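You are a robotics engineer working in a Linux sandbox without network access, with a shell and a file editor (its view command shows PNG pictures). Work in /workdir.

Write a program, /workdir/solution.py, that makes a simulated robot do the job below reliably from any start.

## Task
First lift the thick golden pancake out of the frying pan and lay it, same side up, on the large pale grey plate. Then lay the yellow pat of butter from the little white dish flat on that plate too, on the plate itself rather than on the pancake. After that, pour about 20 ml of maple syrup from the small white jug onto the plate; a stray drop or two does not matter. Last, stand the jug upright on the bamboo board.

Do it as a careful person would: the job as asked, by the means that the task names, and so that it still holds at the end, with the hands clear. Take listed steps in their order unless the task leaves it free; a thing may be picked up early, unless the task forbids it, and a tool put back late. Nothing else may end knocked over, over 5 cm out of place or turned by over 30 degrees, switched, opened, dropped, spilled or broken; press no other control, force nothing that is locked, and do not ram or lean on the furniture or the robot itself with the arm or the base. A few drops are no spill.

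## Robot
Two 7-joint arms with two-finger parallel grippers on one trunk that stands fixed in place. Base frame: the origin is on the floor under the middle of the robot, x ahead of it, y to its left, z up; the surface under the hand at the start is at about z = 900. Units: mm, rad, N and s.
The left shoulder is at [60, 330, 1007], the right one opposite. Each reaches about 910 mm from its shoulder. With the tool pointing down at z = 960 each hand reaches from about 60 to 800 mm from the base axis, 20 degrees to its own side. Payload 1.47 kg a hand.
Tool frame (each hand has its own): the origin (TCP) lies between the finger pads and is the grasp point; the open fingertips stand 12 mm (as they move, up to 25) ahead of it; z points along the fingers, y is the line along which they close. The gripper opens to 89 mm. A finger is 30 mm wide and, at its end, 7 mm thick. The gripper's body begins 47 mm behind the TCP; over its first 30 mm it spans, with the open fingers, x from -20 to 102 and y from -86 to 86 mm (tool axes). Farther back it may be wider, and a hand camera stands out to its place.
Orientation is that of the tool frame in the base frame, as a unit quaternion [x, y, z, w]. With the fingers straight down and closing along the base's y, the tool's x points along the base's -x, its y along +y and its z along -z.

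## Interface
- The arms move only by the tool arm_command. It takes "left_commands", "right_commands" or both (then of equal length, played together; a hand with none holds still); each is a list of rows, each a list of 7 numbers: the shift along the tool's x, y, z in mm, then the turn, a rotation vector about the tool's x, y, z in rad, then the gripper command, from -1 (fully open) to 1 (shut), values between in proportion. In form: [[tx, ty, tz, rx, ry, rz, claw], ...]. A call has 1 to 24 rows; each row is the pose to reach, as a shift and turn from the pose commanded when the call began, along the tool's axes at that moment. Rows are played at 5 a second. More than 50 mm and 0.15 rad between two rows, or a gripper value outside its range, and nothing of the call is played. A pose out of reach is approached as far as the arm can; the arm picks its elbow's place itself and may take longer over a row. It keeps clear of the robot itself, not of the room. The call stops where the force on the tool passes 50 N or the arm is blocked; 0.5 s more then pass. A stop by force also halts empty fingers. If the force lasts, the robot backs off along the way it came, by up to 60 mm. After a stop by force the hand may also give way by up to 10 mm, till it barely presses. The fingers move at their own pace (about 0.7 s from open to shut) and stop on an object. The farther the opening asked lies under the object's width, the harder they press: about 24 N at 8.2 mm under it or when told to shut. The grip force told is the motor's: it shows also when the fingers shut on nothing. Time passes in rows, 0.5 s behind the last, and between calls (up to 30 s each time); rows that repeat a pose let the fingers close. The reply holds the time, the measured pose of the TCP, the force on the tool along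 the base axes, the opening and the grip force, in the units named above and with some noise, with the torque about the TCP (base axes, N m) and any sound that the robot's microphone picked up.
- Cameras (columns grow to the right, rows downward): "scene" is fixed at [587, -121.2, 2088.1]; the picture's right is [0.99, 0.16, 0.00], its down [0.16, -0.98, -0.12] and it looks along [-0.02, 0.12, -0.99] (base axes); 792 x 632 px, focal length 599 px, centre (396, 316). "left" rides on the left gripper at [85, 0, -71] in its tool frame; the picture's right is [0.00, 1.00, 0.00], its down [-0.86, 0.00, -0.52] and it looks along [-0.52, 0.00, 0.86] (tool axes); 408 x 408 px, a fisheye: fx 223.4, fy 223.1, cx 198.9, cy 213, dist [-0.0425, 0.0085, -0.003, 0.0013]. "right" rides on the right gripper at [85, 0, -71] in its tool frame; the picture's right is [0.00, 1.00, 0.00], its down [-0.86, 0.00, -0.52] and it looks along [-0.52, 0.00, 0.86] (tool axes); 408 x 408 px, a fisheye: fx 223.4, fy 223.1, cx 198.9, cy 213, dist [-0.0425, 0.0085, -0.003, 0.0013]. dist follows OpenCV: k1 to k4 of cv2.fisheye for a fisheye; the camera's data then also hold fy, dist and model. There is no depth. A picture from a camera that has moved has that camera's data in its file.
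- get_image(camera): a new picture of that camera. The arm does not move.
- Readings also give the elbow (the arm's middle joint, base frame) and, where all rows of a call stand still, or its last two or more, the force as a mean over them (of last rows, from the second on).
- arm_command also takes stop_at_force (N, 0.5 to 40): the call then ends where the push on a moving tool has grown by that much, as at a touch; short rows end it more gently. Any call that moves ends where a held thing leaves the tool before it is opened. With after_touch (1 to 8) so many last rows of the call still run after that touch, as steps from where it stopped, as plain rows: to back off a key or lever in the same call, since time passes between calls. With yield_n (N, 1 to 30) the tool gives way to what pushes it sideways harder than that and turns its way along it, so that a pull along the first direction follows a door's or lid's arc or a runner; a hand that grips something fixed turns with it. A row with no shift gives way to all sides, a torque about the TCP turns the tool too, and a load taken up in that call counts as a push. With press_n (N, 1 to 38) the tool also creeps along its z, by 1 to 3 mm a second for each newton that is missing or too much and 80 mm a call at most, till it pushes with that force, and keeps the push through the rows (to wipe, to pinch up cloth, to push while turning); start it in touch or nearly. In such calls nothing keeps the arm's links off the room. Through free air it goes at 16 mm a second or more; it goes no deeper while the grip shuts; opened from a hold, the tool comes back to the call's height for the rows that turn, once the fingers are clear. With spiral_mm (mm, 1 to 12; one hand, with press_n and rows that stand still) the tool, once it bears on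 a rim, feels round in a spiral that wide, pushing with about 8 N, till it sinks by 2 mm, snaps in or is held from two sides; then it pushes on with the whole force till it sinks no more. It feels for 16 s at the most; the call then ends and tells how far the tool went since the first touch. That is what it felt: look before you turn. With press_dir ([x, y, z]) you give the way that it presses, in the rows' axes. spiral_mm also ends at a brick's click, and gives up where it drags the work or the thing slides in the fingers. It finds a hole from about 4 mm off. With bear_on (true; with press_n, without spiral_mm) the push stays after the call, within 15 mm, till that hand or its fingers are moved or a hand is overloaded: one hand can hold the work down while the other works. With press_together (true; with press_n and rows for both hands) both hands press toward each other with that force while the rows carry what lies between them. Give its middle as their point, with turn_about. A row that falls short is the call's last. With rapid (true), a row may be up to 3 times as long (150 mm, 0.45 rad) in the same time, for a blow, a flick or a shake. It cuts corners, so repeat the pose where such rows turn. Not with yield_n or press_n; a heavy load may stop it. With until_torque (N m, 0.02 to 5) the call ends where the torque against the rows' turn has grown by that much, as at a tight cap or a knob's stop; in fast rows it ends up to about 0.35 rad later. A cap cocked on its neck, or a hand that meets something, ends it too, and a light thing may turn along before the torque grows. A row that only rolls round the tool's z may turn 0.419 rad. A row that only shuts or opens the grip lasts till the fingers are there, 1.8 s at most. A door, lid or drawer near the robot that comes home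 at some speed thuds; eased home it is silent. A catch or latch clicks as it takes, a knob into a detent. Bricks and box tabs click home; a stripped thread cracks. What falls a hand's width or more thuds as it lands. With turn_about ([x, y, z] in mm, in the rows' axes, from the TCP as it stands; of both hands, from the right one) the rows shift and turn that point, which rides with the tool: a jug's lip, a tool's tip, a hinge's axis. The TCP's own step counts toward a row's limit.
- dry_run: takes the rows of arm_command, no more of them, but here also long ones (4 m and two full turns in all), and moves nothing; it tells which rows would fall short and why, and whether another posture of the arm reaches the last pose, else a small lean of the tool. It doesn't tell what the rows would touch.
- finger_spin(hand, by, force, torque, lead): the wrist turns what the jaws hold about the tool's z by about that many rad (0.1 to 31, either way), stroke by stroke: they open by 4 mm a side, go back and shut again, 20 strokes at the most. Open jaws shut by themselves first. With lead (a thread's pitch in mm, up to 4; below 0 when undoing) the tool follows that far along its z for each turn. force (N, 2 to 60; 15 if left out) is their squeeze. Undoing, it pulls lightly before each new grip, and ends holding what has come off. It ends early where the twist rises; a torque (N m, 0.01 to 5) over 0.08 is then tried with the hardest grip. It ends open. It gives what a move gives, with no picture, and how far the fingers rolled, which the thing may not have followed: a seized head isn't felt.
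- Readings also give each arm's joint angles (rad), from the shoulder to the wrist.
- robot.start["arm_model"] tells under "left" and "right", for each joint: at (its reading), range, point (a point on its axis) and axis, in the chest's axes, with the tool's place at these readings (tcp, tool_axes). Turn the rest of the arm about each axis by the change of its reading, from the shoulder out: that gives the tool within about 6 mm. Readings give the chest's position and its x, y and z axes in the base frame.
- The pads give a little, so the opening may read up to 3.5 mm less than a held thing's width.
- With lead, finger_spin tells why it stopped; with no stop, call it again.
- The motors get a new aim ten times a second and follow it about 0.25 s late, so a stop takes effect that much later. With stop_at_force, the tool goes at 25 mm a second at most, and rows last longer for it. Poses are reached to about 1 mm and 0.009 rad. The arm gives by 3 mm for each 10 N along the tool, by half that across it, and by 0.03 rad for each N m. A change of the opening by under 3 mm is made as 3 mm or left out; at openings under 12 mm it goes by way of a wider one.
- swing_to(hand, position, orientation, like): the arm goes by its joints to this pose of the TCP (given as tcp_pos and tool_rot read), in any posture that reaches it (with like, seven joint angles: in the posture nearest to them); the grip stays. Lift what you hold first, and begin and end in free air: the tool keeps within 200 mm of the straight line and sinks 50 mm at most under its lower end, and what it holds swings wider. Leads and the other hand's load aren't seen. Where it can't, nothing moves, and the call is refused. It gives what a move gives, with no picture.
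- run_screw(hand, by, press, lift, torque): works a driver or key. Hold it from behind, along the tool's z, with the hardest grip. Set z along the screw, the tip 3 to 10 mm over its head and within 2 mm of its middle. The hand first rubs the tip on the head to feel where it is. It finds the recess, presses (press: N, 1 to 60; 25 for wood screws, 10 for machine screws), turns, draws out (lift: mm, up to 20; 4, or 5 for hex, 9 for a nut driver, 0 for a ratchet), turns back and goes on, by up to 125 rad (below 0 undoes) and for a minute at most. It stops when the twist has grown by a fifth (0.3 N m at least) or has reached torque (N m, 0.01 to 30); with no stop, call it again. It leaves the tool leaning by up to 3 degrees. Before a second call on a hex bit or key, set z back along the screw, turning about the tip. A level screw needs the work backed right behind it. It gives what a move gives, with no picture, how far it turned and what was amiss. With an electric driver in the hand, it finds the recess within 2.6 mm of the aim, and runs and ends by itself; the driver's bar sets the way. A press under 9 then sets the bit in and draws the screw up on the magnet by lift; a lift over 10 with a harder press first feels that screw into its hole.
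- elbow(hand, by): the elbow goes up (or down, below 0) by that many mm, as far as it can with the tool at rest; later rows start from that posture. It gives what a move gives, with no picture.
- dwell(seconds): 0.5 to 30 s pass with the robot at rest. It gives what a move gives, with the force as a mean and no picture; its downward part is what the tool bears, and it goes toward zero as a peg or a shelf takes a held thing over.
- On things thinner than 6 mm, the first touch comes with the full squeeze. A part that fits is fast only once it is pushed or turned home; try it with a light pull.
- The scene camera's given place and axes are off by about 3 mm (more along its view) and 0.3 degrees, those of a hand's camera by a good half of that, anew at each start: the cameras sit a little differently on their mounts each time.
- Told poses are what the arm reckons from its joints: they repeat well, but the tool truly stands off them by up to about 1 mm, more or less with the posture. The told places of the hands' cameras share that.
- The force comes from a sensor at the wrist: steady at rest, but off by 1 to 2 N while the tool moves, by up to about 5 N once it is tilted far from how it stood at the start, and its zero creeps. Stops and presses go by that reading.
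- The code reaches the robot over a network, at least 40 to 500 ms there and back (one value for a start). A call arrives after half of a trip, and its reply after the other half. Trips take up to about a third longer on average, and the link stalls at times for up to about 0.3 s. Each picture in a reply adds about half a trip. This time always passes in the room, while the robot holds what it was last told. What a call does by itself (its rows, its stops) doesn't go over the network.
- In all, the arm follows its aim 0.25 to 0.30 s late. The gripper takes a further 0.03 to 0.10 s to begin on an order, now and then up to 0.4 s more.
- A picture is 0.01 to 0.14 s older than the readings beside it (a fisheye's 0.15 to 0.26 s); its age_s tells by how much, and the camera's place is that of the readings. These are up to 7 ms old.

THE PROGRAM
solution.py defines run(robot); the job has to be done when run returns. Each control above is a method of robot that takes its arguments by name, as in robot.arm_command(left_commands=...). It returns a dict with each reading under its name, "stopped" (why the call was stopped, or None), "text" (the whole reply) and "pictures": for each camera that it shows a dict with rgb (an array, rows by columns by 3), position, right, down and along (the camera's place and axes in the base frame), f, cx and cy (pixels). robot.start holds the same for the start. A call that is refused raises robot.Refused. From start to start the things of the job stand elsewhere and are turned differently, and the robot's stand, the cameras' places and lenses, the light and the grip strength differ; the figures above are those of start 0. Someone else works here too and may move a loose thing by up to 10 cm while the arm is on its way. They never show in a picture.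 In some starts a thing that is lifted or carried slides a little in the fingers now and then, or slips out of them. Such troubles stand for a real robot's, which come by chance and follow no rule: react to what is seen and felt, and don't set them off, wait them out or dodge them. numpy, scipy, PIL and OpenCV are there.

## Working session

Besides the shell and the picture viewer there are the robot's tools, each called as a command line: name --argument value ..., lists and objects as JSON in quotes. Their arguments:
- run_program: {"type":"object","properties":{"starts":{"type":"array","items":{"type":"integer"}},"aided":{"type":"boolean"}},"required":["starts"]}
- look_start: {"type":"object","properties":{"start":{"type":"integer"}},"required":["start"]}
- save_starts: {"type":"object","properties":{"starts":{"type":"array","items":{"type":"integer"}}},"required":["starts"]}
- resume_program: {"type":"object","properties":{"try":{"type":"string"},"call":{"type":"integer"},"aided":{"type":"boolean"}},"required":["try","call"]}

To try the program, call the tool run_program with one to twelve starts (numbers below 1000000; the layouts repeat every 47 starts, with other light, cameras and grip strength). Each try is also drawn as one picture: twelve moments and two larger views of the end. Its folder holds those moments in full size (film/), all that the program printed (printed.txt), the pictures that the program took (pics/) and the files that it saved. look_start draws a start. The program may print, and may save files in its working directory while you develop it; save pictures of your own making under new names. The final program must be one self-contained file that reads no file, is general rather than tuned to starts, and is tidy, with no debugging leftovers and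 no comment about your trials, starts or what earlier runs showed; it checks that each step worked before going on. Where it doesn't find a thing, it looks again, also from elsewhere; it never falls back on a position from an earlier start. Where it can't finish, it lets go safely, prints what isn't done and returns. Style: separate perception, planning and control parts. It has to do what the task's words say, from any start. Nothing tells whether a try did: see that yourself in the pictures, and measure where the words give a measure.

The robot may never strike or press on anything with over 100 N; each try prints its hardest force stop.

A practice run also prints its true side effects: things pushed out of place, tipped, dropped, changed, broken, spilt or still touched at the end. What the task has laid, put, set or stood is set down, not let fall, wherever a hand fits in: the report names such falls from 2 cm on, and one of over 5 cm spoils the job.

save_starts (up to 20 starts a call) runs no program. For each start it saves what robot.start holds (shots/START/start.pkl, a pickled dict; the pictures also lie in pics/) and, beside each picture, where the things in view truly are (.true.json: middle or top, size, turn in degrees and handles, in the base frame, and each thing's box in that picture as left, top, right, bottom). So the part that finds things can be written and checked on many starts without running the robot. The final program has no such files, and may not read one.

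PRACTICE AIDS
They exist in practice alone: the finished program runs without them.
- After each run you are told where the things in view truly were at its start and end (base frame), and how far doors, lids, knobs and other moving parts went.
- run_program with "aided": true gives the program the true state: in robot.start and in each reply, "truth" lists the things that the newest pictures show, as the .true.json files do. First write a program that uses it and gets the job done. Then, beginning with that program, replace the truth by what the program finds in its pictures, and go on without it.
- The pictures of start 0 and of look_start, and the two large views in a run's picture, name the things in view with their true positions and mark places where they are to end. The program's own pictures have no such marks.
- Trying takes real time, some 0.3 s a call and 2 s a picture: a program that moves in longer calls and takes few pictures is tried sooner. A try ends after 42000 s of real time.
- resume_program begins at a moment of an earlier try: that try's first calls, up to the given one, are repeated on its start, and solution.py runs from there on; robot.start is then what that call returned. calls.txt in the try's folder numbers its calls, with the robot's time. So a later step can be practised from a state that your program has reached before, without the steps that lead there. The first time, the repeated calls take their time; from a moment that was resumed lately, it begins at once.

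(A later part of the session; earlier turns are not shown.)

```bash
cd /workdir; wc -l src/*; cat src/a_head.py src/b_perception.py
```

```text
   85 src/a_head.py
  324 src/b_perception.py
  255 src/c_planning.py
  129 src/d_control.py
  312 src/e_job.py
   47 src/z_debug.py
 1152 total
"""Lay a pancake and a pat of butter on the plate, pour 20 ml of syrup beside them and
stand the jug on the board.

The parts, in order: what the things are like, perception (pictures to places), planning
(places to tool poses), control (tool poses to robot calls) and the job itself.
Lengths are in mm, angles in rad, forces in N, all in the base frame.
"""
from contextlib import suppress
from dataclasses import dataclass, replace
from itertools import product

import cv2
import numpy as np
from scipy import ndimage
from scipy.spatial.transform import Rotation

# ======================================================================================
# The things and the robot
# ======================================================================================

COUNTER_Z = 900.0
BOARD_Z = COUNTER_Z + 18
PAN_FLOOR_Z = COUNTER_Z + 44
PAN_RIM_Z = COUNTER_Z + 86


@dataclass(frozen=True)
class Crockery:
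    radius: float
    rim_z: float
    floor_z: float


PLATE = Crockery(117.0, COUNTER_Z + 24, COUNTER_Z + 6)
DISH = Crockery(49.5, COUNTER_Z + 19, COUNTER_Z + 8)

PANCAKE_RADIUS, PANCAKE_HEIGHT = 43.0, 33.0
PANCAKE_CRUST_RADIUS = 37.5                  # of its browned top
BUTTER_SIZE = (26.0, 22.0, 11.0)
JUG_BELLY, JUG_RIM, JUG_NECK = 30.0, 25.0, 20.0   # radii; the neck's is the inner one
JUG_HEIGHT = 77.0
JUG_LIP = (32.5, 80.0)                       # from the jug's axis, and over its foot

OPEN_GAP = 89.0
FINGER_HALF_WIDTH = 15.0
CAMERA_IN_TOOL = np.array([85.0, 0.0, -71.0])
CAMERA_HOUSING_IN_TOOL = np.array([102.0, 0.0, -47.0])
WRIST_BEHIND_TCP, WRIST_OFFSET, ARM_LENGTH = 247.0, 76.0, 649.0
UP = np.array([0.0, 0.0, 1.0])


def tips_ahead(gap):
    """How far the fingertips stand ahead of the TCP: they swing on 55 mm links."""
    return np.sqrt(55.0 ** 2 - (gap / 2 - 8.9) ** 2) - 30.0


def heading(angle):
    """Level unit vector(s), as x and y."""
    return np.stack([np.cos(angle), np.sin(angle)], axis=-1)


def bearing(vector):
    return float(np.arctan2(vector[1], vector[0]))


def wrap(angle, period=2 * np.pi):
    return (angle + period / 2) % period - period / 2


def at_height(xy, z):
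    xy = np.asarray(xy, float)[..., :2]
    return np.concatenate([xy, np.broadcast_to(z, xy.shape[:-1])[..., None]], axis=-1)


def distance(a, b):
    """Level distance between places."""
    return np.linalg.norm(np.asarray(a)[..., :2] - np.asarray(b)[..., :2], axis=-1)


def cylinder(foot, radius, height):
    """Points round the top and the bottom of an upright cylinder."""
    ring = foot[:2] + radius * heading(np.linspace(0, 2 * np.pi, 24, endpoint=False))
    return np.concatenate([at_height(ring, foot[2]), at_height(ring, foot[2] + height)])


# ======================================================================================
# Perception
# ======================================================================================

@dataclass(frozen=True)
class Sighting:
    """Where a thing is: the middle of its foot, and how it is turned."""
    xy: np.ndarray
    z: float
    yaw: float = 0.0

    @property
    def foot(self):
        return at_height(self.xy, self.z)


class Picture:
    """A camera picture that is read at places in the room."""

    def __init__(self, data):
        self.rgb = np.asarray(data["rgb"], np.float32)
        self.position = np.array(data["position"], float)
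        self.axes = np.array([data["right"], data["down"], data["along"]], float)
        self.focal = np.array([data["f"], data.get("fy", data["f"])])
        self.centre = np.array([data["cx"], data["cy"]]) - 0.5
        self.fisheye = data["dist"] if data.get("model") == "fisheye" else None
        self.usable = np.ones(self.rgb.shape[:2], np.uint8)
        if self.fisheye is not None:
            rows, columns = np.indices(self.usable.shape)
            off_axis = np.hypot(columns - self.centre[0], rows - self.centre[1])
            behind_palm = rows > self.centre[1] + 0.56 * self.focal[1]
            self.usable[(off_axis > 0.97 * self.focal[0]) | behind_palm] = 0

    def pixels(self, points):
        local = (points - self.position) @ self.axes.T
        if self.fisheye is None:
            return local[..., :2] / local[..., 2:] * self.focal + self.centre
        sideways = np.linalg.norm(local[..., :2], axis=-1, keepdims=True) + 1e-9
        angle = np.arctan2(sideways, local[..., 2:])
        bent = angle * np.polyval([*self.fisheye[::-1], 1.0], angle ** 2)
        return local[..., :2] / sideways * bent * self.focal + self.centre

    def hide(self, points):
        """Leave out the part of the picture that a convex body covers."""
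        outline = cv2.convexHull(np.round(self.pixels(points)).astype(np.int32))
        cv2.fillConvexPoly(self.usable, outline, 0)

    def read(self, points):
        """The colours at a two-dimensional array of points, and which of them are in view."""
        pixels = self.pixels(points).astype(np.float32)
        colour = cv2.remap(self.rgb, pixels, None, cv2.INTER_LINEAR,
                           borderMode=cv2.BORDER_REPLICATE)
        return colour, cv2.remap(self.usable, pixels, None, cv2.INTER_NEAREST) > 0

    def top_view(self, centre, half_width, z, cell):
        """The level plane at height z in square cells: their places, colours and visibility."""
        steps = np.arange(-half_width, half_width + cell, cell)
        places = np.stack(np.meshgrid(centre[0] + steps, centre[1] + steps), axis=-1)
        return (places, *self.read(at_height(places, z)))

    def along_ray(self, xy, z, new_z):
        """Where what seems to be at xy on height z is, if it is really on height new_z."""
        eye = self.position
        return eye[:2] + (xy - eye[:2]) * (eye[2] - new_z) / (eye[2] - z)


def paleness(colour):
    """High for white, low for dark or strongly coloured things; a logarithm."""
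    return np.log(colour.min(axis=-1) + 15.0)


def orangeness(colour):
    return (colour[..., 0] - colour[..., 2]) / (colour[..., 0] + colour[..., 2] + 15.0)


def yellowness(colour):
    return np.log((np.minimum(colour[..., 0], colour[..., 1]) + 25.0) / (colour[..., 2] + 25.0))


def ring_mean(image, inner, outer, cell):
    """At each cell of a top view, the mean over a ring around it."""
    steps = np.arange(-int(outer / cell), int(outer / cell) + 1) * cell
    radius = np.hypot(*np.meshgrid(steps, steps))
    ring = ((radius >= inner) & (radius <= outer)).astype(np.float32)
    return cv2.filter2D(image.astype(np.float32), -1, ring / ring.sum())


def peaks(score, places, least, count):
    """The places of the highest local maxima of a top view, best first."""
    found = (score == ndimage.maximum_filter(score, 11)) & (score > least)
    return places[found][np.argsort(-score[found])[:count]]


def placed(points, placements):
    """A thing's own points as they stand in the room for each placement (x, y, yaw)."""
    along, across = heading(placements[:, 2:]), heading(placements[:, 2:] + np.pi / 2)
    xy = placements[:, None, :2] + points[:, :1] * along + points[:, 1:2] * across
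    return at_height(xy, points[:, 2])


def best_placement(score, xy, spread, yaws):
    """Coarse-to-fine search for the (x, y, yaw) that scores best; gives it and its score."""
    shifts = np.arange(-spread, spread + 1, 2.0)
    trials = np.array(list(product(xy[0] + shifts, xy[1] + shifts, yaws)))
    step = np.array([2.0, 2.0, yaws[1] - yaws[0]])
    around = np.array(list(product((-1, 0, 1), repeat=3)))
    for share in (0.7, 0.5, 0.35, 0.2, 0.1):
        trials = trials[np.argmax(score(trials))] + around * step * share
    scores = score(trials)
    return trials[np.argmax(scores)], float(scores.max())


def fit_rim(picture, ware, xy):
    """Fit the rim's circle to the edges near it; gives its middle and the share that fits."""
    rays = heading(np.linspace(0, 2 * np.pi, 90, endpoint=False))
    for band in (9.0, 4.0):
        radii = ware.radius + np.arange(-band, band + 0.5, 0.5)
        colour, seen = picture.read(at_height(xy + rays[:, None] * radii[:, None], ware.rim_z))
        fall = -ndimage.gaussian_filter1d(colour.min(axis=-1), 2.0, axis=1, order=1, mode="nearest")
        edges = xy + rays * radii[fall.argmax(axis=1), None]
        sharp = seen.all(axis=1) & (fall.max(axis=1) > 2.0)
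        for _ in range(6):
            miss = distance(edges, xy) - ware.radius
            weight = sharp / (1 + (miss / 2.0) ** 2)
            xy = xy + np.linalg.lstsq(rays * weight[:, None], miss * weight, rcond=None)[0]
    return xy, (sharp & (np.abs(miss) < 2.5)).sum() / max(seen.all(axis=1).sum(), 40)


def find_crockery(picture, near, within, ware):
    """A round, smooth, pale thing of the given size."""
    cell = 2.5
    places, colour, seen = picture.top_view(near, within + ware.radius + 15, ware.rim_z, cell)
    pale = ndimage.gaussian_filter(paleness(colour), 0.7)
    slope_y, slope_x = np.gradient(pale)
    steepness = np.hypot(slope_x, slope_y)
    steps = np.arange(-int(ware.radius / cell) - 2, int(ware.radius / cell) + 3) * cell
    out_x, out_y = np.meshgrid(steps, steps)
    ring = np.abs(np.hypot(out_x, out_y) - ware.radius) < cell
    score = sum(cv2.filter2D(seen * slope / np.maximum(steepness, 0.08), -1,
                             -out * ring / (ware.radius * ring.sum()))
                for slope, out in ((slope_x, out_x), (slope_y, out_y)))
    plain = ~seen | ((steepness < 0.06) & (np.abs(orangeness(colour)) < 0.12))
    score *= ring_mean(plain, 0, ware.radius - 8, cell) > 0.4
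    for xy in peaks(score * (distance(places, near) < within), places, 0.25, 3):
        xy, fitting = fit_rim(picture, ware, xy)
        if fitting > 0.5:
            return Sighting(xy, ware.floor_z)
    return None


def find_plate(picture, near, within):
    return find_crockery(picture, near, within, PLATE)


def find_dish(picture, near, within):
    return find_crockery(picture, near, within, DISH)


def find_pancake(picture, near, within):
    """The browned disc of the right size with the darkest surroundings.

    How large it looks tells whether it lies up in the pan or down on the plate or the counter.
    """
    cell, plane = 1.5, PAN_FLOOR_Z + PANCAKE_HEIGHT
    places, colour, seen = picture.top_view(near, within + 90, plane, cell)
    colour = cv2.GaussianBlur(colour, (0, 0), 0.8)
    red, green = colour[..., 0], colour[..., 1]
    browned = seen & (orangeness(colour) > 0.17) & (red - green > 0.08 * red + 3)
    browned = ndimage.binary_fill_holes(ndimage.binary_closing(browned, iterations=2))
    labels, _ = ndimage.label(ndimage.binary_opening(browned, iterations=4))
    discs = []
    for label, box in enumerate(ndimage.find_objects(labels), 1):
        crust = places[box][labels[box] == label]
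        middle, radius = crust.mean(axis=0), np.sqrt(len(crust) / np.pi) * cell
        if (0.65 < radius / PANCAKE_CRUST_RADIUS < 1.3 and distance(middle, near) < within
                and distance(crust, middle).max() < 1.3 * radius):
            around = seen & (np.abs(distance(places, middle) - 1.9 * radius) < 0.3 * radius)
            discs.append((np.percentile(green[around], 75), label, middle, radius))
    if not discs:
        return None
    ground, label, middle, radius = min(discs, key=lambda disc: disc[0])
    sides = seen & ((yellowness(colour) > 0.14) | (green > 1.4 * ground + 20))
    body = (labels == label) | (sides & (distance(places, middle) < 1.5 * radius))
    body = ndimage.binary_opening(ndimage.binary_fill_holes(body), iterations=6)
    drop = (picture.position[2] - plane) * (PANCAKE_CRUST_RADIUS / radius - 1)
    floor = PAN_FLOOR_Z if drop < 24 or picture.fisheye is None else PLATE.floor_z
    xy = picture.along_ray(places[body].mean(axis=0), plane, floor + 0.6 * PANCAKE_HEIGHT)
    return Sighting(xy, floor)


def box_edges(length, width):
    """Points along the four sides of a rectangle, and the way out of it at each."""
    points, outward = [], []
    for axis, side, share in product((0, 1), (-1, 1), np.linspace(-0.8, 0.8, 10)):
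        normal = side * np.eye(3)[axis]
        points.append((normal + share * np.eye(3)[1 - axis]) * [length / 2, width / 2, 0])
        outward.append(normal)
    return np.array(points), np.array(outward)


def fit_butter(picture, xy, floor_z, size):
    """Fit the top face of a box that is yellower and brighter than its ground.

    A shadow's edge is yellower on one side and brighter on the other, so it scores nothing.
    """
    edge, outward = box_edges(*size[:2])
    edge = edge + UP * (floor_z + size[2])

    def score(placements):
        colour = np.array([picture.read(placed(edge + offset * outward, placements))[0]
                           for offset in (-3.5, -1.0, 1.0, 3.5)])
        support = 0.0
        for feature, faint, weight in ((yellowness(colour), 0.03, 0.6),
                                       (np.log(colour[..., 0] + 25), 0.06, 0.4)):
            falls = -np.diff(feature, axis=0)
            support = support + weight * falls[1] / (np.abs(falls).sum(axis=0) + faint)
        sides = support.reshape(len(placements), 4, -1).mean(axis=2)
        return 0.7 * sides.mean(axis=1) + 0.3 * sides.min(axis=1)

    return best_placement(score, xy, 14.0, np.arange(0, np.pi, np.pi / 12))


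def find_butter(picture, near, within, floor_z):
    """The yellow pat as seen from above; its yaw is that of its long side."""
    cell = 1.5
    places, colour, seen = picture.top_view(near, within + 30, floor_z + BUTTER_SIZE[2], cell)
    reddish = np.maximum(np.log((colour[..., 0] + 25) / (colour[..., 1] + 25)) - 0.08, 0)
    yellow = np.clip(yellowness(colour) - 4 * reddish, -0.05, 0.25) * seen
    score = ring_mean(yellow, 0, 11, cell) - ring_mean(yellow, 19, 26, cell)
    fits = [fit_butter(picture, xy, floor_z, BUTTER_SIZE)
            for xy in peaks(score * (distance(places, near) < within), places, 0.005, 3)]
    placement, quality = max(fits, key=lambda fit: fit[1], default=(None, 0.0))
    find_butter.q = sorted([round(f[1], 2) for f in fits])[::-1]
    if quality < 0.2:
        return None
    return Sighting(placement[:2], floor_z, wrap(placement[2], np.pi))


def jug_edges():
    """Pairs of points on the white jug and just off it, as seen from above.

    They come in three groups: round the rim, along the handle, round the syrup.
    """
    round_rim = heading(np.radians([side * angle for side in (-1, 1) for angle in range(50, 150, 9)]))
    rim = [at_height(round_rim * (JUG_RIM + offset), JUG_HEIGHT - 1) for offset in (-2, 2)]
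    spine = [(s, np.interp(s, (-54, -45, -35), (60, 66, 68))) for s in np.linspace(-54, -32, 12)]
    handle = [np.array([(s, side * (6.5 + offset), z) for s, z in spine for side in (-1, 1)])
              for offset in (-2.5, 2.5)]
    round_neck = heading(np.linspace(0, 2 * np.pi, 24, endpoint=False))
    syrup = [at_height(round_neck * (JUG_RIM - 2), JUG_HEIGHT), at_height(round_neck * 13, 55.0)]
    return [np.concatenate(groups) for groups in zip(rim, handle, syrup)]


def find_jug(picture, near, within, floor_z=COUNTER_Z):
    """The upright jug: a white ring with a handle round dark syrup. Its yaw is the spout's."""
    cell = 2.0
    places, colour, seen = picture.top_view(near, within + 50, floor_z + 62, cell)
    pale = paleness(colour)
    ring = ring_mean(pale, JUG_NECK + 1, JUG_RIM + 2, cell)
    score = np.minimum(ring - ring_mean(pale, 0, 14, cell),
                       3 * (ring - ring_mean(pale, 38, 48, cell)) + 0.5)
    on_jug, off_jug = (points + UP * floor_z for points in jug_edges())

    def fit(placements):
        on, off = (paleness(picture.read(placed(points, placements))[0])
                   for points in (on_jug, off_jug))
        contrast = (on - off).reshape(-1, 3, 24) / np.array([0.6, 0.6, 1.5])[:, None]
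        groups = np.tanh(contrast).mean(axis=2)
        return 0.7 * groups.mean(axis=1) + 0.3 * groups[:, 1:].min(axis=1)

    fits = [best_placement(fit, xy, 4.0, np.arange(0, 2 * np.pi, np.pi / 18))
            for xy in peaks(score * seen * (distance(places, near) < within), places, 0.2, 4)]
    placement, quality = max(fits, key=lambda found: found[1], default=(None, 0.0))
    find_jug.q = sorted([round(f[1], 2) for f in fits])[::-1]
    if quality < 0.43:
        return None
    return Sighting(placement[:2], floor_z, wrap(placement[2]))


def find_room_on_board(picture, near, within):
    """Places on the bare bamboo board, and how far each is from its edge or anything on it."""
    cell = 3.0
    places, colour, seen = picture.top_view(near, within, BOARD_Z, cell)
    wood = seen & (orangeness(cv2.GaussianBlur(colour, (0, 0), 0.8)) > 0.17)
    labels, count = ndimage.label(ndimage.binary_opening(wood, iterations=2))
    sizes = ndimage.sum(wood, labels, range(1, count + 1)) * cell ** 2
    if count == 0 or sizes.max() < 150 ** 2:
        return None
    board = labels == 1 + np.argmax(sizes)
    room = ndimage.distance_transform_edt(np.pad(board, 1))[1:-1, 1:-1] * cell
    return places[board], room[board]


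def puddle_area(picture, spot):
    """The area of the amber puddle at a spot on the plate, in square mm.

    Where its edge is hidden, it is taken to run on between the parts that show.
    """
    cell, z = 1.0, PLATE.floor_z + 2
    places, colour, seen = picture.top_view(spot, 100, z, cell)
    tint = orangeness(cv2.GaussianBlur(colour, (0, 0), 1.0))
    if not (seen & (distance(places, spot) < 10)).any():
        return None
    bare = min(np.percentile(tint[seen], 15), 0.08)
    amber = ndimage.binary_closing(seen & (tint > bare + 0.14), iterations=2)
    labels, _ = ndimage.label(ndimage.binary_opening(ndimage.binary_fill_holes(amber), iterations=3))
    at_spot = labels[(distance(places, spot) < 18) & (labels > 0)]
    if at_spot.size == 0:
        return 0.0
    puddle = labels == np.bincount(at_spot).argmax()
    offsets = places[puddle] - places[puddle].mean(axis=0)
    radii, angles = np.hypot(*offsets.T), np.arctan2(offsets[:, 1], offsets[:, 0])
    borders_hidden = ndimage.binary_dilation(~seen, iterations=3)[puddle]
    count = 36
    sectors = np.floor(angles / (2 * np.pi) * count).astype(int) % count
    outermost = np.ravel(ndimage.maximum_position(radii, sectors, np.arange(count)))
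    shown = np.flatnonzero(~borders_hidden[outermost])
    if len(shown) in (0, count):
        return float(puddle.sum() * cell ** 2)
    edge = radii[outermost]
    full = np.maximum(edge, np.interp(np.arange(count), shown, edge[shown], period=count))
    return float(puddle.sum() * cell ** 2 + np.pi * np.mean(full ** 2 - edge ** 2))
```

```bash
cd /workdir; cat src/c_planning.py src/d_control.py
```

```text
# ======================================================================================
# Planning
# ======================================================================================

WRIST_RANGE = 2.95
LOOK_DOWN_LEAN = 0.5       # the hand camera then looks straight down
BUTTER_LEAN = 0.7          # only the pads' corners touch the butter, so it does not stick
JUG_LEAN = np.radians(20)  # the palm clears the jug, and the camera stays high as it pours
JUG_CARRY_Z = COUNTER_Z + 85   # of its foot: over everything, even if it slides down to its neck
HOVER = 42.0               # how high a load waits over its place
BUTTER_OPEN_GAP = 42.0
PANCAKE_GRIP_GAPS = (61.0, 55.0)
PANCAKE_GRIP_FORCE = 3.0   # enough to carry it, well short of a dent

SYRUP_ML = 20.0
SYRUP_ML_PER_RAD = 116.0   # what a jug of this shape gives as it tips past its first drop
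PUDDLE_AREA_PER_ML = 400.0
SAFE_TILT, TILT_STEP, LAST_TILT = np.radians([30.0, 3.0, 85.0])


@dataclass(frozen=True)
class Pose:
    """A tool pose with the fingers closing along a level line.

    The camera's side faces the yaw, and the fingers lean that way from straight down.
    The yaw is not wrapped: it also tells which way round the wrist has turned.
    """
    position: np.ndarray
    yaw: float
    lean: float

    @classmethod
    def bringing(cls, tool_point, place, yaw, lean):
        """The pose that brings a point of the tool to a place."""
        return cls(place - cls(place, yaw, lean).axes @ tool_point, yaw, lean)

    @property
    def axes(self):
        ahead = at_height(heading(self.yaw), 0.0)
        x = ahead * np.cos(self.lean) + UP * np.sin(self.lean)
        z = ahead * np.sin(self.lean) - UP * np.cos(self.lean)
        return np.column_stack([x, np.cross(z, x), z])

    def to_room(self, tool_points):
        return self.position + tool_points @ self.axes.T

    def to_tool(self, points):
        return (points - self.position) @ self.axes

    def raised(self, by):
        return replace(self, position=self.position + UP * by)

    def backed(self, by):
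        return replace(self, position=self.position - self.axes[:, 2] * by)

    def no_lower_than(self, z):
        return self.raised(max(0.0, z - self.position[2]))

    def steps_to(self, goal, shift, turn):
        """Even steps to another pose, none longer than the given shift and turn."""
        travel, yaw, lean = goal.position - self.position, goal.yaw - self.yaw, goal.lean - self.lean
        count = int(np.ceil(max(np.linalg.norm(travel) / shift, np.hypot(yaw, lean) / turn, 1)))
        return [Pose(self.position + share * travel, self.yaw + share * yaw, self.lean + share * lean)
                for share in np.arange(1, count + 1) / count]


@dataclass(frozen=True)
class Load:
    """A held thing: how it stood and was gripped, and the cylinder that it fits in."""
    thing: Sighting
    grip: Pose
    radius: float
    height: float

    @property
    def hull(self):
        return self.grip.to_tool(cylinder(self.thing.foot, self.radius, self.height))

    def standing_at(self, xy, z, yaw):
        """The tool pose at which the thing stands, as upright as it was, at a place."""
        return Pose.bringing(self.grip.to_tool(self.thing.foot), at_height(xy, z), yaw, self.grip.lean)


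def finger_hulls(gap):
    """The corners of each finger with its links, in the tool frame."""
    tip = tips_ahead(gap) + 1
    section = [(-1, tip), (10, tip), (-1, -45), (45, -45)]
    return [np.array([(x, side * (gap / 2 + y), z) for x in (-17, 17) for y, z in section])
            for side in (-1, 1)]


def low_corner(gap):
    """The lowest point of the leaning fingers, midway between them, in the tool frame."""
    return np.array([-FINGER_HALF_WIDTH, 0.0, tips_ahead(gap)])


def view_from_above(xy, z, yaw, lean=LOOK_DOWN_LEAN):
    """The tool pose that puts the hand camera at a place."""
    return Pose.bringing(CAMERA_IN_TOOL, at_height(xy, z), yaw, lean)


def outward(xy, shoulder):
    """The yaw at which the wrist is in the middle of its range."""
    return bearing(xy - shoulder[:2])


def in_reach(pose, shoulder):
    """Whether the wrist is within an arm's length of the shoulder, with a little to spare."""
    x, y, z = pose.to_tool(shoulder)
    return np.hypot(np.hypot(x, y) - WRIST_OFFSET, z + WRIST_BEHIND_TCP) < ARM_LENGTH - 5


def rest_pose(shoulder):
    """High up and out to the arm's own side: clear of the work and of the scene camera's view."""
    return Pose(shoulder + [240, 170 * np.sign(shoulder[1]), 190], 0.0, 0.0)


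def search_poses(shoulder):
    """High views that together cover what an arm can reach."""
    views = [(380, 0.0), (680, 0.0), (680, 0.5), (450, 0.8)]
    inward = -np.sign(shoulder[1])
    return [view_from_above(shoulder[:2] + reach * heading(inward * turn), COUNTER_Z + 370, inward * turn)
            for reach, turn in views]


def plate_view(plate, shoulder):
    return view_from_above(plate.xy, plate.z + 240, outward(plate.xy, shoulder))


def pancake_view(pancake, shoulder):
    yaw = outward(pancake.xy, shoulder)
    reach = min(distance(pancake.xy, shoulder), 820)
    return view_from_above(shoulder[:2] + reach * heading(yaw), pancake.z + 195, yaw)


def pancake_grip(pancake, shoulder):
    """The most upright pose in reach with the open fingertips on the floor beside the pancake."""
    yaw = outward(pancake.xy, shoulder) - 0.15
    for lean in np.arange(0.1, 0.75, 0.02):
        grip = Pose.bringing(UP * (tips_ahead(OPEN_GAP) - 10), pancake.foot, yaw, lean)
        grip = grip.raised(pancake.z - grip.to_room(low_corner(OPEN_GAP))[2])
        if in_reach(grip.backed(-5), shoulder) and in_reach(grip.backed(70), shoulder):
            return grip
    return None


def butter_grip(butter, shoulder):
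    """A pose with the pads' corners at the pat's middle and just off the floor, and the opening.

    The hand leans in from the side, which keeps the wrist away from the shoulder.
    """
    sideways = outward(butter.xy, shoulder) - np.pi / 2
    quarter_turns = round((sideways - butter.yaw) / (np.pi / 2))
    gap = BUTTER_SIZE[1 - quarter_turns % 2] - 1
    yaw = butter.yaw + quarter_turns * np.pi / 2
    return Pose.bringing(low_corner(gap), butter.foot + 2.5 * UP, yaw, BUTTER_LEAN), gap


def butter_view(butter, shoulder):
    return butter_grip(butter, shoulder)[0].raised(55)


def jug_view(jug, shoulder):
    """Over the jug, already turned along its spout and leaning as far as the arm's reach allows."""
    middle = outward(jug.xy, shoulder)
    yaw = middle + np.clip(wrap(jug.yaw - middle), -WRIST_RANGE, WRIST_RANGE)
    views = [view_from_above(jug.xy, jug.z + 230, yaw, lean) for lean in np.linspace(JUG_LEAN, 0, 6)]
    return next((view for view in views if in_reach(view.raised(15), shoulder)), views[-1])


def jug_grip(jug, view):
    """By the belly, from the handle's side."""
    return Pose.bringing(UP * tips_ahead(2 * JUG_BELLY), jug.foot + 22.5 * UP, view.yaw, view.lean)


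def jug_facing(load, xy, shoulder):
    """The carried jug held short of a place, so that the camera sees that place past it."""
    yaw = outward(xy, shoulder)
    return load.standing_at(xy - 135 * heading(yaw), JUG_CARRY_Z, yaw)


def pancake_laid(load, plate):
    """Off the plate's middle, away from both arms, to leave room for butter and syrup."""
    return load.standing_at(plate.xy + 42 * heading(0.4), plate.z, 0.2)


def pancake_route(load, goal):
    """Up gently, level until clear of the pan if it lay in that, then down to the goal."""
    lift = PAN_RIM_Z + 20 - load.thing.z if load.thing.z > PLATE.rim_z else HOVER + 10
    lifted = load.grip.backed(lift / np.cos(load.grip.lean))
    way = at_height(goal.position - lifted.position, 0.0)
    way *= min(1.0, 200 / np.linalg.norm(way))
    return [load.grip.backed(5), load.grip.backed(15), load.grip.backed(35), lifted,
            replace(lifted, position=lifted.position + way), goal]


def butter_laid(load, plate, pancake, shoulder):
    """On the plate's flat floor, far enough round from the pancake for the fingers to fit."""
    spots = plate.xy + 60 * heading(bearing(pancake.xy - plate.xy) + np.radians([110, 125, 150, 180]))
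    xy = spots[np.argmax(np.minimum(distance(spots, pancake.xy), 82))]
    return load.standing_at(xy, plate.z + 0.5, outward(xy, shoulder) - 1.3)


def syrup_spot(plate, pancake, butter):
    """The place on the plate's flat floor with the most room for a puddle."""
    xy = plate.xy + 42 * heading(np.linspace(0, 2 * np.pi, 72))
    room = np.minimum(distance(xy, pancake.xy) - PANCAKE_RADIUS, distance(xy, butter.xy) - 35)
    return xy[np.argmax(room)]


def jug_spot(places, room, near):
    """A roomy place on the board, close to another place."""
    best = np.argmax(5 * np.minimum(room, 80) - distance(places, near))
    return places[best] if room[best] > JUG_BELLY + 20 else None


def pour_pose(load, spot, shoulder, tilt):
    """The jug tilted with its lip over a spot, as low as jug and hand stay over the pancake.

    The spout points back across the arm, so that the wrist comes nearer as the jug tips.
    """
    jug = load.thing
    lip = load.grip.to_tool(jug.foot + at_height(heading(jug.yaw) * JUG_LIP[0], JUG_LIP[1]))
    yaw = outward(spot, shoulder) - np.radians(115)
    pose = Pose.bringing(lip, at_height(spot, 0.0), yaw, load.grip.lean - tilt)
    lowest = pose.to_room(np.vstack([load.hull, CAMERA_HOUSING_IN_TOOL]))[:, 2].min()
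    return pose.raised(PLATE.floor_z + PANCAKE_HEIGHT + 6 - lowest)


class SyrupMeter:
    """Reckons what has been poured, and how far to tilt next.

    The tilt past the first drop is the finer measure. The puddle tells where that first drop
    fell, and corrects the count if the jug turns in the fingers.
    """

    def __init__(self):
        self.poured = 0.0
        self.tilt = SAFE_TILT

    @property
    def enough(self):
        return self.poured > SYRUP_ML - 1

    @property
    def next_tilt(self):
        return self.tilt + min(TILT_STEP, (SYRUP_ML - self.poured) / SYRUP_ML_PER_RAD)

    def update(self, tilt, area):
        by_area = area / PUDDLE_AREA_PER_ML
        by_tilt = self.poured + (tilt - self.tilt) * SYRUP_ML_PER_RAD if self.poured else by_area
        self.poured = float(np.clip(by_tilt, 0.85 * by_area, 1.2 * by_area))
        self.tilt = tilt


# ======================================================================================
# Control
# ======================================================================================

# The longest shift and turn of one row.
BRISK, STEADY, GENTLE, CREEP = (42.0, 0.13), (22.0, 0.08), (10.0, 0.06), (3.0, 0.03)
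MAX_ROWS = 24
ELBOW_UP = [0, 0, 0, 1.4, 0, 1.4, 0]
TRAVEL_Z = COUNTER_Z + 130   # an empty hand's TCP passes over everything at this height


class Setback(Exception):
    """A step did not go as planned; it may be tried again."""


class Slip(Setback):
    """The load has left its place in the fingers, though they may have caught it again."""


class Arm:
    """One arm with its gripper and camera."""

    def __init__(self, robot, side):
        self.robot, self.side = robot, side
        self.reply = robot.start
        self.shoulder = np.add(robot.start["chest position"], robot.start["arm_model"][side]["point"][0])
        self.gap = OPEN_GAP
        self.yaw = 0.0
        self.load = None

    def reading(self, name):
        return np.array(self.reply[f"{self.side}_{name}"])

    @property
    def axes(self):
        return Rotation.from_quat(self.reading("tool_rot")).as_matrix()

    @property
    def pose(self):
        axes = self.axes
        yaw = self.yaw + wrap(np.arctan2(axes[0, 1], -axes[1, 1]) - self.yaw)
        return Pose(self.reading("tcp_pos"), yaw, np.arctan2(axes[2, 0], -axes[2, 2]))

    def picture(self):
        """A new picture from the hand camera, without the fingers and what they hold."""
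        picture = Picture(self.robot.get_image(camera=self.side)["pictures"][self.side])
        for hull in finger_hulls(self.reading("finger_gap")) + ([self.load.hull] if self.load else []):
            picture.hide(self.pose.to_room(hull))
        return picture

    def rows(self, poses):
        position, axes = self.reading("tcp_pos"), self.axes
        return [[*(pose.position - position) @ axes,
                 *Rotation.from_matrix(axes.T @ pose.axes).as_rotvec(), self.claw(self.gap)]
                for pose in poses]

    @staticmethod
    def claw(gap):
        return 1 - 2 * gap / OPEN_GAP

    def is_at(self, pose):
        miss = self.rows([pose])[0]
        return np.linalg.norm(miss[:3]) < 10 and np.linalg.norm(miss[3:6]) < 0.05

    def play(self, rows, touch=None):
        """Play rows; tells whether they ended at a touch."""
        arguments = {f"{self.side}_commands": np.array(rows, float).tolist()}
        if touch:
            arguments["stop_at_force"] = touch
        self.reply = self.robot.arm_command(**arguments)
        stopped = self.reply["stopped"]
        if stopped and "left the tool" in stopped:
            raise Slip("the load slipped")
        if stopped and not (touch and "as much as was asked" in stopped):
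            raise Setback(stopped)
        return bool(stopped)

    def move(self, *waypoints, pace=BRISK, touch=None):
        """Go through waypoints; with touch (N), stop at that force and tell whether it came."""
        path = [self.pose]
        for waypoint in waypoints:
            path += path[-1].steps_to(waypoint, *pace)
        for first in range(1, len(path), MAX_ROWS):
            poses = path[first:first + MAX_ROWS]
            self.yaw = poses[len(poses) // 2].yaw
            if self.play(self.rows(poses), touch):
                return True
            if not self.is_at(poses[-1]):
                raise Setback(f"the {self.side} arm fell short of its pose")
        return False

    def travel(self, goal):
        """Take the empty hand to a pose, over the top of everything unless it is close by."""
        here = self.pose
        if distance(here.position, goal.position) < 40 and abs(here.yaw - goal.yaw) < 0.5:
            self.move(goal, pace=STEADY)
        else:
            self.move(here.no_lower_than(TRAVEL_Z), goal.no_lower_than(TRAVEL_Z), goal)

    def set_gap(self, gap):
        self.gap = gap
        self.play([[0, 0, 0, 0, 0, 0, self.claw(gap)]])

    def sweep_gap(self, gap):
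        """Change the opening while the hand makes up for the fingertips' swing."""
        gaps = np.linspace(self.gap, gap, 1 + max(1, int(abs(gap - self.gap) / 5)))[1:]
        rows = [[0, 0, tips_ahead(self.gap) - tips_ahead(step), 0, 0, 0, self.claw(step)]
                for step in gaps]
        self.gap = gap
        self.play(rows + rows[-1:])

    def rise(self, z):
        """Go straight up to a height, or as far as the arm can."""
        if self.pose.position[2] < z - 5:
            with suppress(Setback):
                self.move(self.pose.no_lower_than(z), pace=STEADY)

    def rest(self):
        """Swing to the rest pose, with the elbow up."""
        goal = rest_pose(self.shoulder)
        if self.is_at(goal):
            return
        self.rise(TRAVEL_Z + 70)
        self.reply = self.robot.swing_to(
            hand=self.side, position=goal.position.tolist(),
            orientation=Rotation.from_matrix(goal.axes).as_quat().tolist(), like=ELBOW_UP)
        self.yaw = goal.yaw
```

```bash
cd /workdir; cat src/e_job.py src/z_debug.py; cat build.sh; ls runs | tail -20
```

```text
# ======================================================================================
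# The job
# ======================================================================================

ATTEMPTS = 5
NEARBY = 130.0   # how far from its last known place a thing is looked for


class Job:
    """The left hand serves the pancake and the butter, the right hand works the jug."""

    def __init__(self, robot):
        self.robot = robot
        self.left, self.right = Arm(robot, "left"), Arm(robot, "right")
        self.plate = self.pancake = self.butter = self.jug = self.board_spot = None
        self.overview = None
        self.meter = SyrupMeter()

    # ---- looking ---------------------------------------------------------------------

    def scene_picture(self):
        return Picture(self.robot.get_image(camera="scene")["pictures"]["scene"])

    def rough_places(self, arm, find, last=None):
        """Where a thing may be: where it was, then by the scene camera, then by the hand's."""
        workplace = arm.shoulder[:2] * [1, 0.6] + [400, 0], 520
        if last:
            yield last
        if self.overview and (thing := find(self.overview, *workplace)):
            yield thing
        self.left.rest()
        self.right.rest()
        self.overview = self.scene_picture()
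        if thing := find(self.overview, *workplace):
            yield thing
        for pose in search_poses(arm.shoulder):
            arm.travel(pose)
            picture = arm.picture()
            if thing := find(picture, picture.position[:2], 250):
                yield thing

    def watch(self, arm, find, thing, approach):
        """Follow a thing with the hand camera until two looks running agree on its place."""
        for look in range(8):
            approach(thing)
            seen = find(arm.picture(), thing.xy, NEARBY)
            if seen is None or (look and distance(seen.xy, thing.xy) < 3):
                return seen
            thing = seen
        return None

    def locate(self, name, arm, find, view_of, last):
        """Find a thing with an empty hand, which ends up over it."""
        for rough in self.rough_places(arm, find, last):
            thing = self.watch(arm, find, rough, lambda seen: arm.travel(view_of(seen, arm.shoulder)))
            if thing:
                return thing
        raise Setback(f"the {name} is not to be seen")

    def on_plate(self, thing):
        return thing is not None and distance(thing.xy, self.plate.xy) < 74

    def note_plate(self, plate):
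        """Take the plate's new place; what lies on it has gone along."""
        self.pancake, self.butter = (
            replace(thing, xy=thing.xy + plate.xy - self.plate.xy) if self.on_plate(thing) else thing
            for thing in (self.pancake, self.butter))
        self.plate = plate

    def inspect_plate(self):
        """Look at the plate from above with the empty left hand."""
        self.note_plate(self.locate("plate", self.left, find_plate, plate_view, self.plate))

    def bring_to_plate(self, arm, hover):
        """Take a load to the pose that hover() gives, wherever the plate is by now."""
        def approach(plate):
            self.note_plate(plate)
            arm.move(hover(), pace=STEADY)

        plate = self.watch(arm, find_plate, self.plate, approach)
        if plate is None and (rough := find_plate(self.scene_picture(), self.plate.xy, 2 * NEARBY)):
            plate = self.watch(arm, find_plate, rough, approach)
        if plate is None:
            raise Setback("the plate is not to be seen")
        self.note_plate(plate)

    # ---- the pancake -----------------------------------------------------------------

    def serve_pancake(self):
        arm = self.left
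        if not arm.load:
            self.inspect_plate()
            self.pancake = self.locate("pancake", arm, find_pancake, pancake_view, self.pancake)
            if self.on_plate(self.pancake):
                return
            self.pick_pancake()
        self.lay_pancake()
        self.inspect_plate()
        self.pancake = find_pancake(arm.picture(), self.plate.xy, NEARBY)
        if not self.on_plate(self.pancake):
            raise Setback("the pancake does not lie on the plate")

    def pick_pancake(self):
        arm, pancake = self.left, self.pancake
        grip = pancake_grip(pancake, arm.shoulder)
        if grip is None:
            raise Setback("the pancake is out of reach")
        arm.move(grip.backed(50), pace=STEADY)
        touched = arm.move(grip.backed(6), grip.raised(-12), pace=CREEP, touch=3.0)
        higher = arm.pose.position[2] - grip.position[2]
        if not touched or higher > 25:
            raise Setback("the fingers did not find the floor beside the pancake")
        arm.move(grip.raised(higher + 1.5))
        for gap in PANCAKE_GRIP_GAPS:
            if arm.reading("grasp_force") < PANCAKE_GRIP_FORCE:
                arm.sweep_gap(gap)
        if arm.reading("grasp_force") < 1.0:
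            raise Setback("the fingers missed the pancake")
        arm.load = Load(replace(pancake, z=pancake.z + higher), arm.pose, PANCAKE_RADIUS, PANCAKE_HEIGHT)
        arm.move(*pancake_route(arm.load, pancake_laid(arm.load, self.plate).raised(HOVER)))

    def lay_pancake(self):
        arm = self.left
        self.bring_to_plate(arm, lambda: pancake_laid(arm.load, self.plate).raised(HOVER))
        self.set_down(arm, pancake_laid(arm.load, self.plate))

    # ---- the butter ------------------------------------------------------------------

    def serve_butter(self):
        arm = self.left
        if not arm.load:
            self.butter = self.locate("butter", arm, self.find_butter_or_dish, butter_view, self.butter)
            if self.on_plate(self.butter):
                return
            self.pick_butter()
        self.lay_butter()
        self.inspect_plate()
        picture = arm.picture()
        self.butter = find_butter(picture, self.plate.xy, PLATE.radius, self.plate.z)
        self.pancake = find_pancake(picture, self.plate.xy, PLATE.radius) or self.pancake
        if not self.on_plate(self.butter):
            raise Setback("the butter does not lie on the plate")

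    def find_butter_or_dish(self, picture, near, within):
        """The butter in its dish, on the plate or on the counter; from afar, the dish will do."""
        dish = find_dish(picture, near, within)
        if dish and within > NEARBY:
            return dish
        for ground, ware in ((dish, DISH), (self.plate, PLATE)):
            if ground and (butter := find_butter(picture, ground.xy, ware.radius, ground.z)):
                return butter
        return find_butter(picture, near, within, COUNTER_Z)

    def pick_butter(self):
        arm = self.left
        grip, gap = butter_grip(self.butter, arm.shoulder)
        arm.set_gap(BUTTER_OPEN_GAP)
        arm.move(grip.raised(20), pace=GENTLE)
        if arm.move(grip, pace=CREEP, touch=3.0):
            raise Setback("the fingers met something on their way to the butter")
        arm.set_gap(gap)
        arm.load = Load(self.butter, arm.pose, BUTTER_SIZE[0] * 0.7, BUTTER_SIZE[2])
        arm.move(grip.raised(HOVER), pace=GENTLE)

    def lay_butter(self):
        arm = self.left

        def laid():
            return butter_laid(arm.load, self.plate, self.pancake, arm.shoulder)

        self.bring_to_plate(arm, lambda: laid().raised(HOVER))
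        self.set_down(arm, laid(), BUTTER_OPEN_GAP)
        arm.set_gap(OPEN_GAP)

    # ---- the jug ---------------------------------------------------------------------

    def find_board_spot(self, picture, near, within):
        board = find_room_on_board(picture, near, within)
        xy = board and jug_spot(*board, (self.board_spot or self.plate).xy)
        return None if xy is None else Sighting(xy, BOARD_Z)

    def pick_jug(self):
        arm = self.right
        self.left.rest()
        self.board_spot = next(self.rough_places(arm, self.find_board_spot), None)
        if self.board_spot is None:
            raise Setback("no room for the jug is to be seen on the board")
        self.jug = self.locate("jug", arm, find_jug, jug_view, self.jug)
        grip = jug_grip(self.jug, arm.pose)
        arm.set_gap(2 * JUG_BELLY + 16)
        arm.move(grip.raised(75), pace=STEADY)
        if arm.move(grip, pace=GENTLE, touch=3.0) and arm.pose.position[2] > grip.position[2] + 3:
            raise Setback("the hand met something on its way down to the jug")
        arm.set_gap(0.0)
        if abs(arm.reading("finger_gap") - 2 * JUG_BELLY) > 4:
            raise Setback("the fingers missed the jug's belly")
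        pose = arm.pose
        centred = pose.to_room(pose.to_tool(self.jug.foot) * [1, 0, 1])
        arm.load = Load(replace(self.jug, xy=centred[:2]), pose, JUG_BELLY, JUG_LIP[1])
        arm.move(pose.raised(JUG_CARRY_Z - self.jug.z), pace=GENTLE)

    def pour_syrup(self):
        arm, meter = self.right, self.meter
        if not arm.load:
            self.pick_jug()
        self.bring_to_plate(arm, lambda: jug_facing(arm.load, self.plate.xy, arm.shoulder))
        spot = syrup_spot(self.plate, self.pancake, self.butter)

        def tilted(tilt):
            return pour_pose(arm.load, spot, arm.shoulder, tilt)

        arm.move(tilted(SAFE_TILT).raised(30), tilted(SAFE_TILT), pace=STEADY)
        meter.tilt = SAFE_TILT
        try:
            while not meter.enough:
                if meter.next_tilt > LAST_TILT:
                    raise Setback("no more syrup comes")
                arm.move(tilted(meter.next_tilt), pace=CREEP)
                self.robot.dwell(seconds=3.0)
                meter.update(arm.load.grip.lean - arm.pose.lean, self.measure_puddle(spot))
        finally:
            arm.move(*map(tilted, np.linspace(meter.tilt, SAFE_TILT, 12)), pace=STEADY)
            self.robot.dwell(seconds=3.0)   # the last drop falls on the plate
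            arm.move(tilted(SAFE_TILT).raised(30), pace=STEADY)
        print(f"Poured about {meter.poured:.0f} ml of syrup.")

    def measure_puddle(self, spot):
        picture = self.right.picture()
        plate = find_plate(picture, self.plate.xy, NEARBY)
        if plate and distance(plate.xy, self.plate.xy) > 20:
            raise Setback("the plate has moved under the jug")
        picture.hide(cylinder(self.pancake.foot, PANCAKE_RADIUS + 7, PANCAKE_HEIGHT + 3))
        picture.hide(cylinder(self.butter.foot, BUTTER_SIZE[0], BUTTER_SIZE[2] + 3))
        area = puddle_area(picture, spot)
        if area is None:
            raise Setback("the place of the puddle is not in view")
        return area

    def stand_jug(self):
        arm = self.right
        if not arm.load:
            self.pick_jug()
        arm.move(jug_facing(arm.load, self.board_spot.xy, arm.shoulder), pace=STEADY)
        spot = self.find_board_spot(arm.picture(), self.board_spot.xy, 250)
        if spot is None:
            raise Setback("no room for the jug is to be seen on the board")
        self.board_spot = spot
        standing = arm.load.standing_at(spot.xy, spot.z, outward(spot.xy, arm.shoulder))
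        arm.move(standing.raised(HOVER), pace=STEADY)
        self.set_down(arm, standing.raised(-6))
        arm.travel(jug_view(replace(spot, yaw=standing.yaw), arm.shoulder))
        self.jug = find_jug(arm.picture(), spot.xy, NEARBY, BOARD_Z)
        if self.jug is None or distance(self.jug.xy, spot.xy) > 30:
            raise Setback("the jug does not stand on the board")

    # ---- letting go, and trying again ------------------------------------------------

    def set_down(self, arm, pose, gap=OPEN_GAP, slack=20.0):
        """Lower the load until it rests, let go of it and lift the fingers clear."""
        height = arm.load.height
        if arm.move(pose, pace=GENTLE, touch=4.0) and arm.pose.position[2] > pose.position[2] + slack:
            raise Setback("something is in the way of setting the load down")
        arm.load = None
        arm.set_gap(gap)
        arm.move(arm.pose.raised(height + 20), pace=GENTLE)

    def put_back(self, arm):
        """Set what the hand holds down where it was taken from."""
        grip = arm.load.grip
        if distance(arm.pose.position, grip.position) > 10:
            arm.move(arm.pose.no_lower_than(grip.position[2] + 85), grip.backed(85), pace=STEADY)
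        self.set_down(arm, grip, slack=np.inf)

    def recover(self, arm, setback):
        """Keep a load that is well held; otherwise empty the hand and lift it clear."""
        if arm.load and isinstance(setback, Slip):
            arm.set_gap(arm.gap)
            if arm.reading("finger_gap") > arm.gap + 10:
                self.put_back(arm)
            arm.load = None
        if not arm.load:
            arm.set_gap(OPEN_GAP)
            arm.rise(TRAVEL_Z)

    def attempt(self, name, step, arm):
        for _ in range(ATTEMPTS):
            try:
                step()
                return True
            except (Setback, self.robot.Refused) as setback:
                print(f"Could not {name} at this attempt: {setback}")
                with suppress(Setback, self.robot.Refused):
                    self.recover(arm, setback)
        return False

    def run(self):
        steps = [("lay the pancake on the plate", self.serve_pancake, self.left),
                 ("lay the butter on the plate", self.serve_butter, self.left),
                 ("pour the syrup", self.pour_syrup, self.right),
                 ("stand the jug on the board", self.stand_jug, self.right)]
        while steps and self.attempt(*steps[0]):
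            steps.pop(0)
        for arm in (self.left, self.right):
            with suppress(Setback, self.robot.Refused):
                if arm.load:
                    self.put_back(arm)
                arm.rest()
        print("Not done: " + "; ".join(step[0] for step in steps) if steps else "All done.")


def run(robot):
    Job(robot).run()


# ---- development log (not part of the final program)
import pickle as _pickle, time as _time, sys as _sys
_plain_run = run
class _Spy:
    def __init__(s, robot):
        s._r = robot; s.start = robot.start; s.Refused = robot.Refused; s.n = 0; s.last = robot.start
        s.log = open('log.txt', 'w', buffering=1); s.calls = 0
    def __getattr__(s, name):
        def call(**kw):
            f = _sys._getframe(1); st = []
            while f:
                if f.f_code.co_name not in ('play', 'move', 'run', 'attempt', '<lambda>', '<module>', 'picture', 'watch', 'locate', 'w') and f.f_globals is globals(): st.append(f.f_code.co_name)
                f = f.f_back
            o = getattr(s._r, name)(**kw); s.calls += 1
            if name == 'get_image':
                c = kw['camera']; p = dict(o['pictures'][c]); p['truth'] = o.get('truth')
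                p['read'] = {k: v for k, v in s.last.items() if k not in ('pictures', 'text', 'truth')}
                _pickle.dump(p, open(f'p{s.n:03d}_{c}_{st[0]}.pkl', 'wb'))
                t = o.get('truth') or []
                t = t.get('things', t) if isinstance(t, dict) else t
                T = ' '.join(f"{x['name'].split()[-1]}={','.join(str(int(v)) for v in x['centre'])}" + (f"/{x['tilt']}" if 'jug' in x['name'] else '') for x in t if x['name'] in ('golden pancake', 'butter pat', 'syrup jug', 'serving plate'))
                print(f"{s.calls} PIC {s.n} {c} {T}", file=s.log); s.n += 1
            elif name == 'dry_run':
                print(s.calls, 'dry', o['text'][:70].replace('\n', ' '), file=s.log)
            else:
                s.last = o; h = kw.get('hand') or ('left' if 'left_commands' in kw else 'right')
                extra = [l for l in o['text'].split('\n') if l and not l.startswith(('left', 'right', 'chest', 'clock', 'stopped'))]
                print(s.calls, o['clock'], '<'.join(st[:2]), h[0], *np.round(o[h + '_tcp_pos']).astype(int), 'Fz', o[h + '_force'][2], 'gap', o[h + '_finger_gap'], o[h + '_grasp_force'], (o['stopped'] or '')[28:75], *[e[:80] for e in extra], file=s.log)
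            return o
        return call
def run(robot):
    spy = _Spy(robot); G = globals()
    def logged(name):
        g = G[name]
        def w(*a, **k):
            t = _time.process_time(); r = g(*a, **k)
            print('   ', name, (f'{r.xy[0]:.1f} {r.xy[1]:.1f} {r.z:.0f} yaw {np.degrees(r.yaw):.0f}' if isinstance(r, Sighting) else r), getattr(w, 'q', ''), f'{_time.process_time() - t:.2f}s', file=spy.log)
            return r
        G[name] = w
    for n in ('find_plate', 'find_dish', 'find_pancake', 'find_butter', 'find_jug', 'puddle_area'): logged(n)
    u = SyrupMeter.update
    def update(m, tilt, area):
        u(m, tilt, area); print(f'    METER {np.degrees(tilt):.1f} {area:.0f} {m.poured:.1f}', file=spy.log)
    SyrupMeter.update = update
    _plain_run(spy)
cd /workdir/src; cat a_head.py b_perception.py c_planning.py d_control.py e_job.py > ../solution.py
[ "$1" = final ] || cat z_debug.py $1 >> ../solution.py
cd ..; python -c "import solution"
011_start1
011_start2
011_start3
012_start0
012_start1
012_start2
012_start3
013_start11
013_start5
013_start7
014_start0
014_start11
014_start13
014_start25
014_start6
015_start0
016_start0
016_start11
016_start13
016_start25
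```

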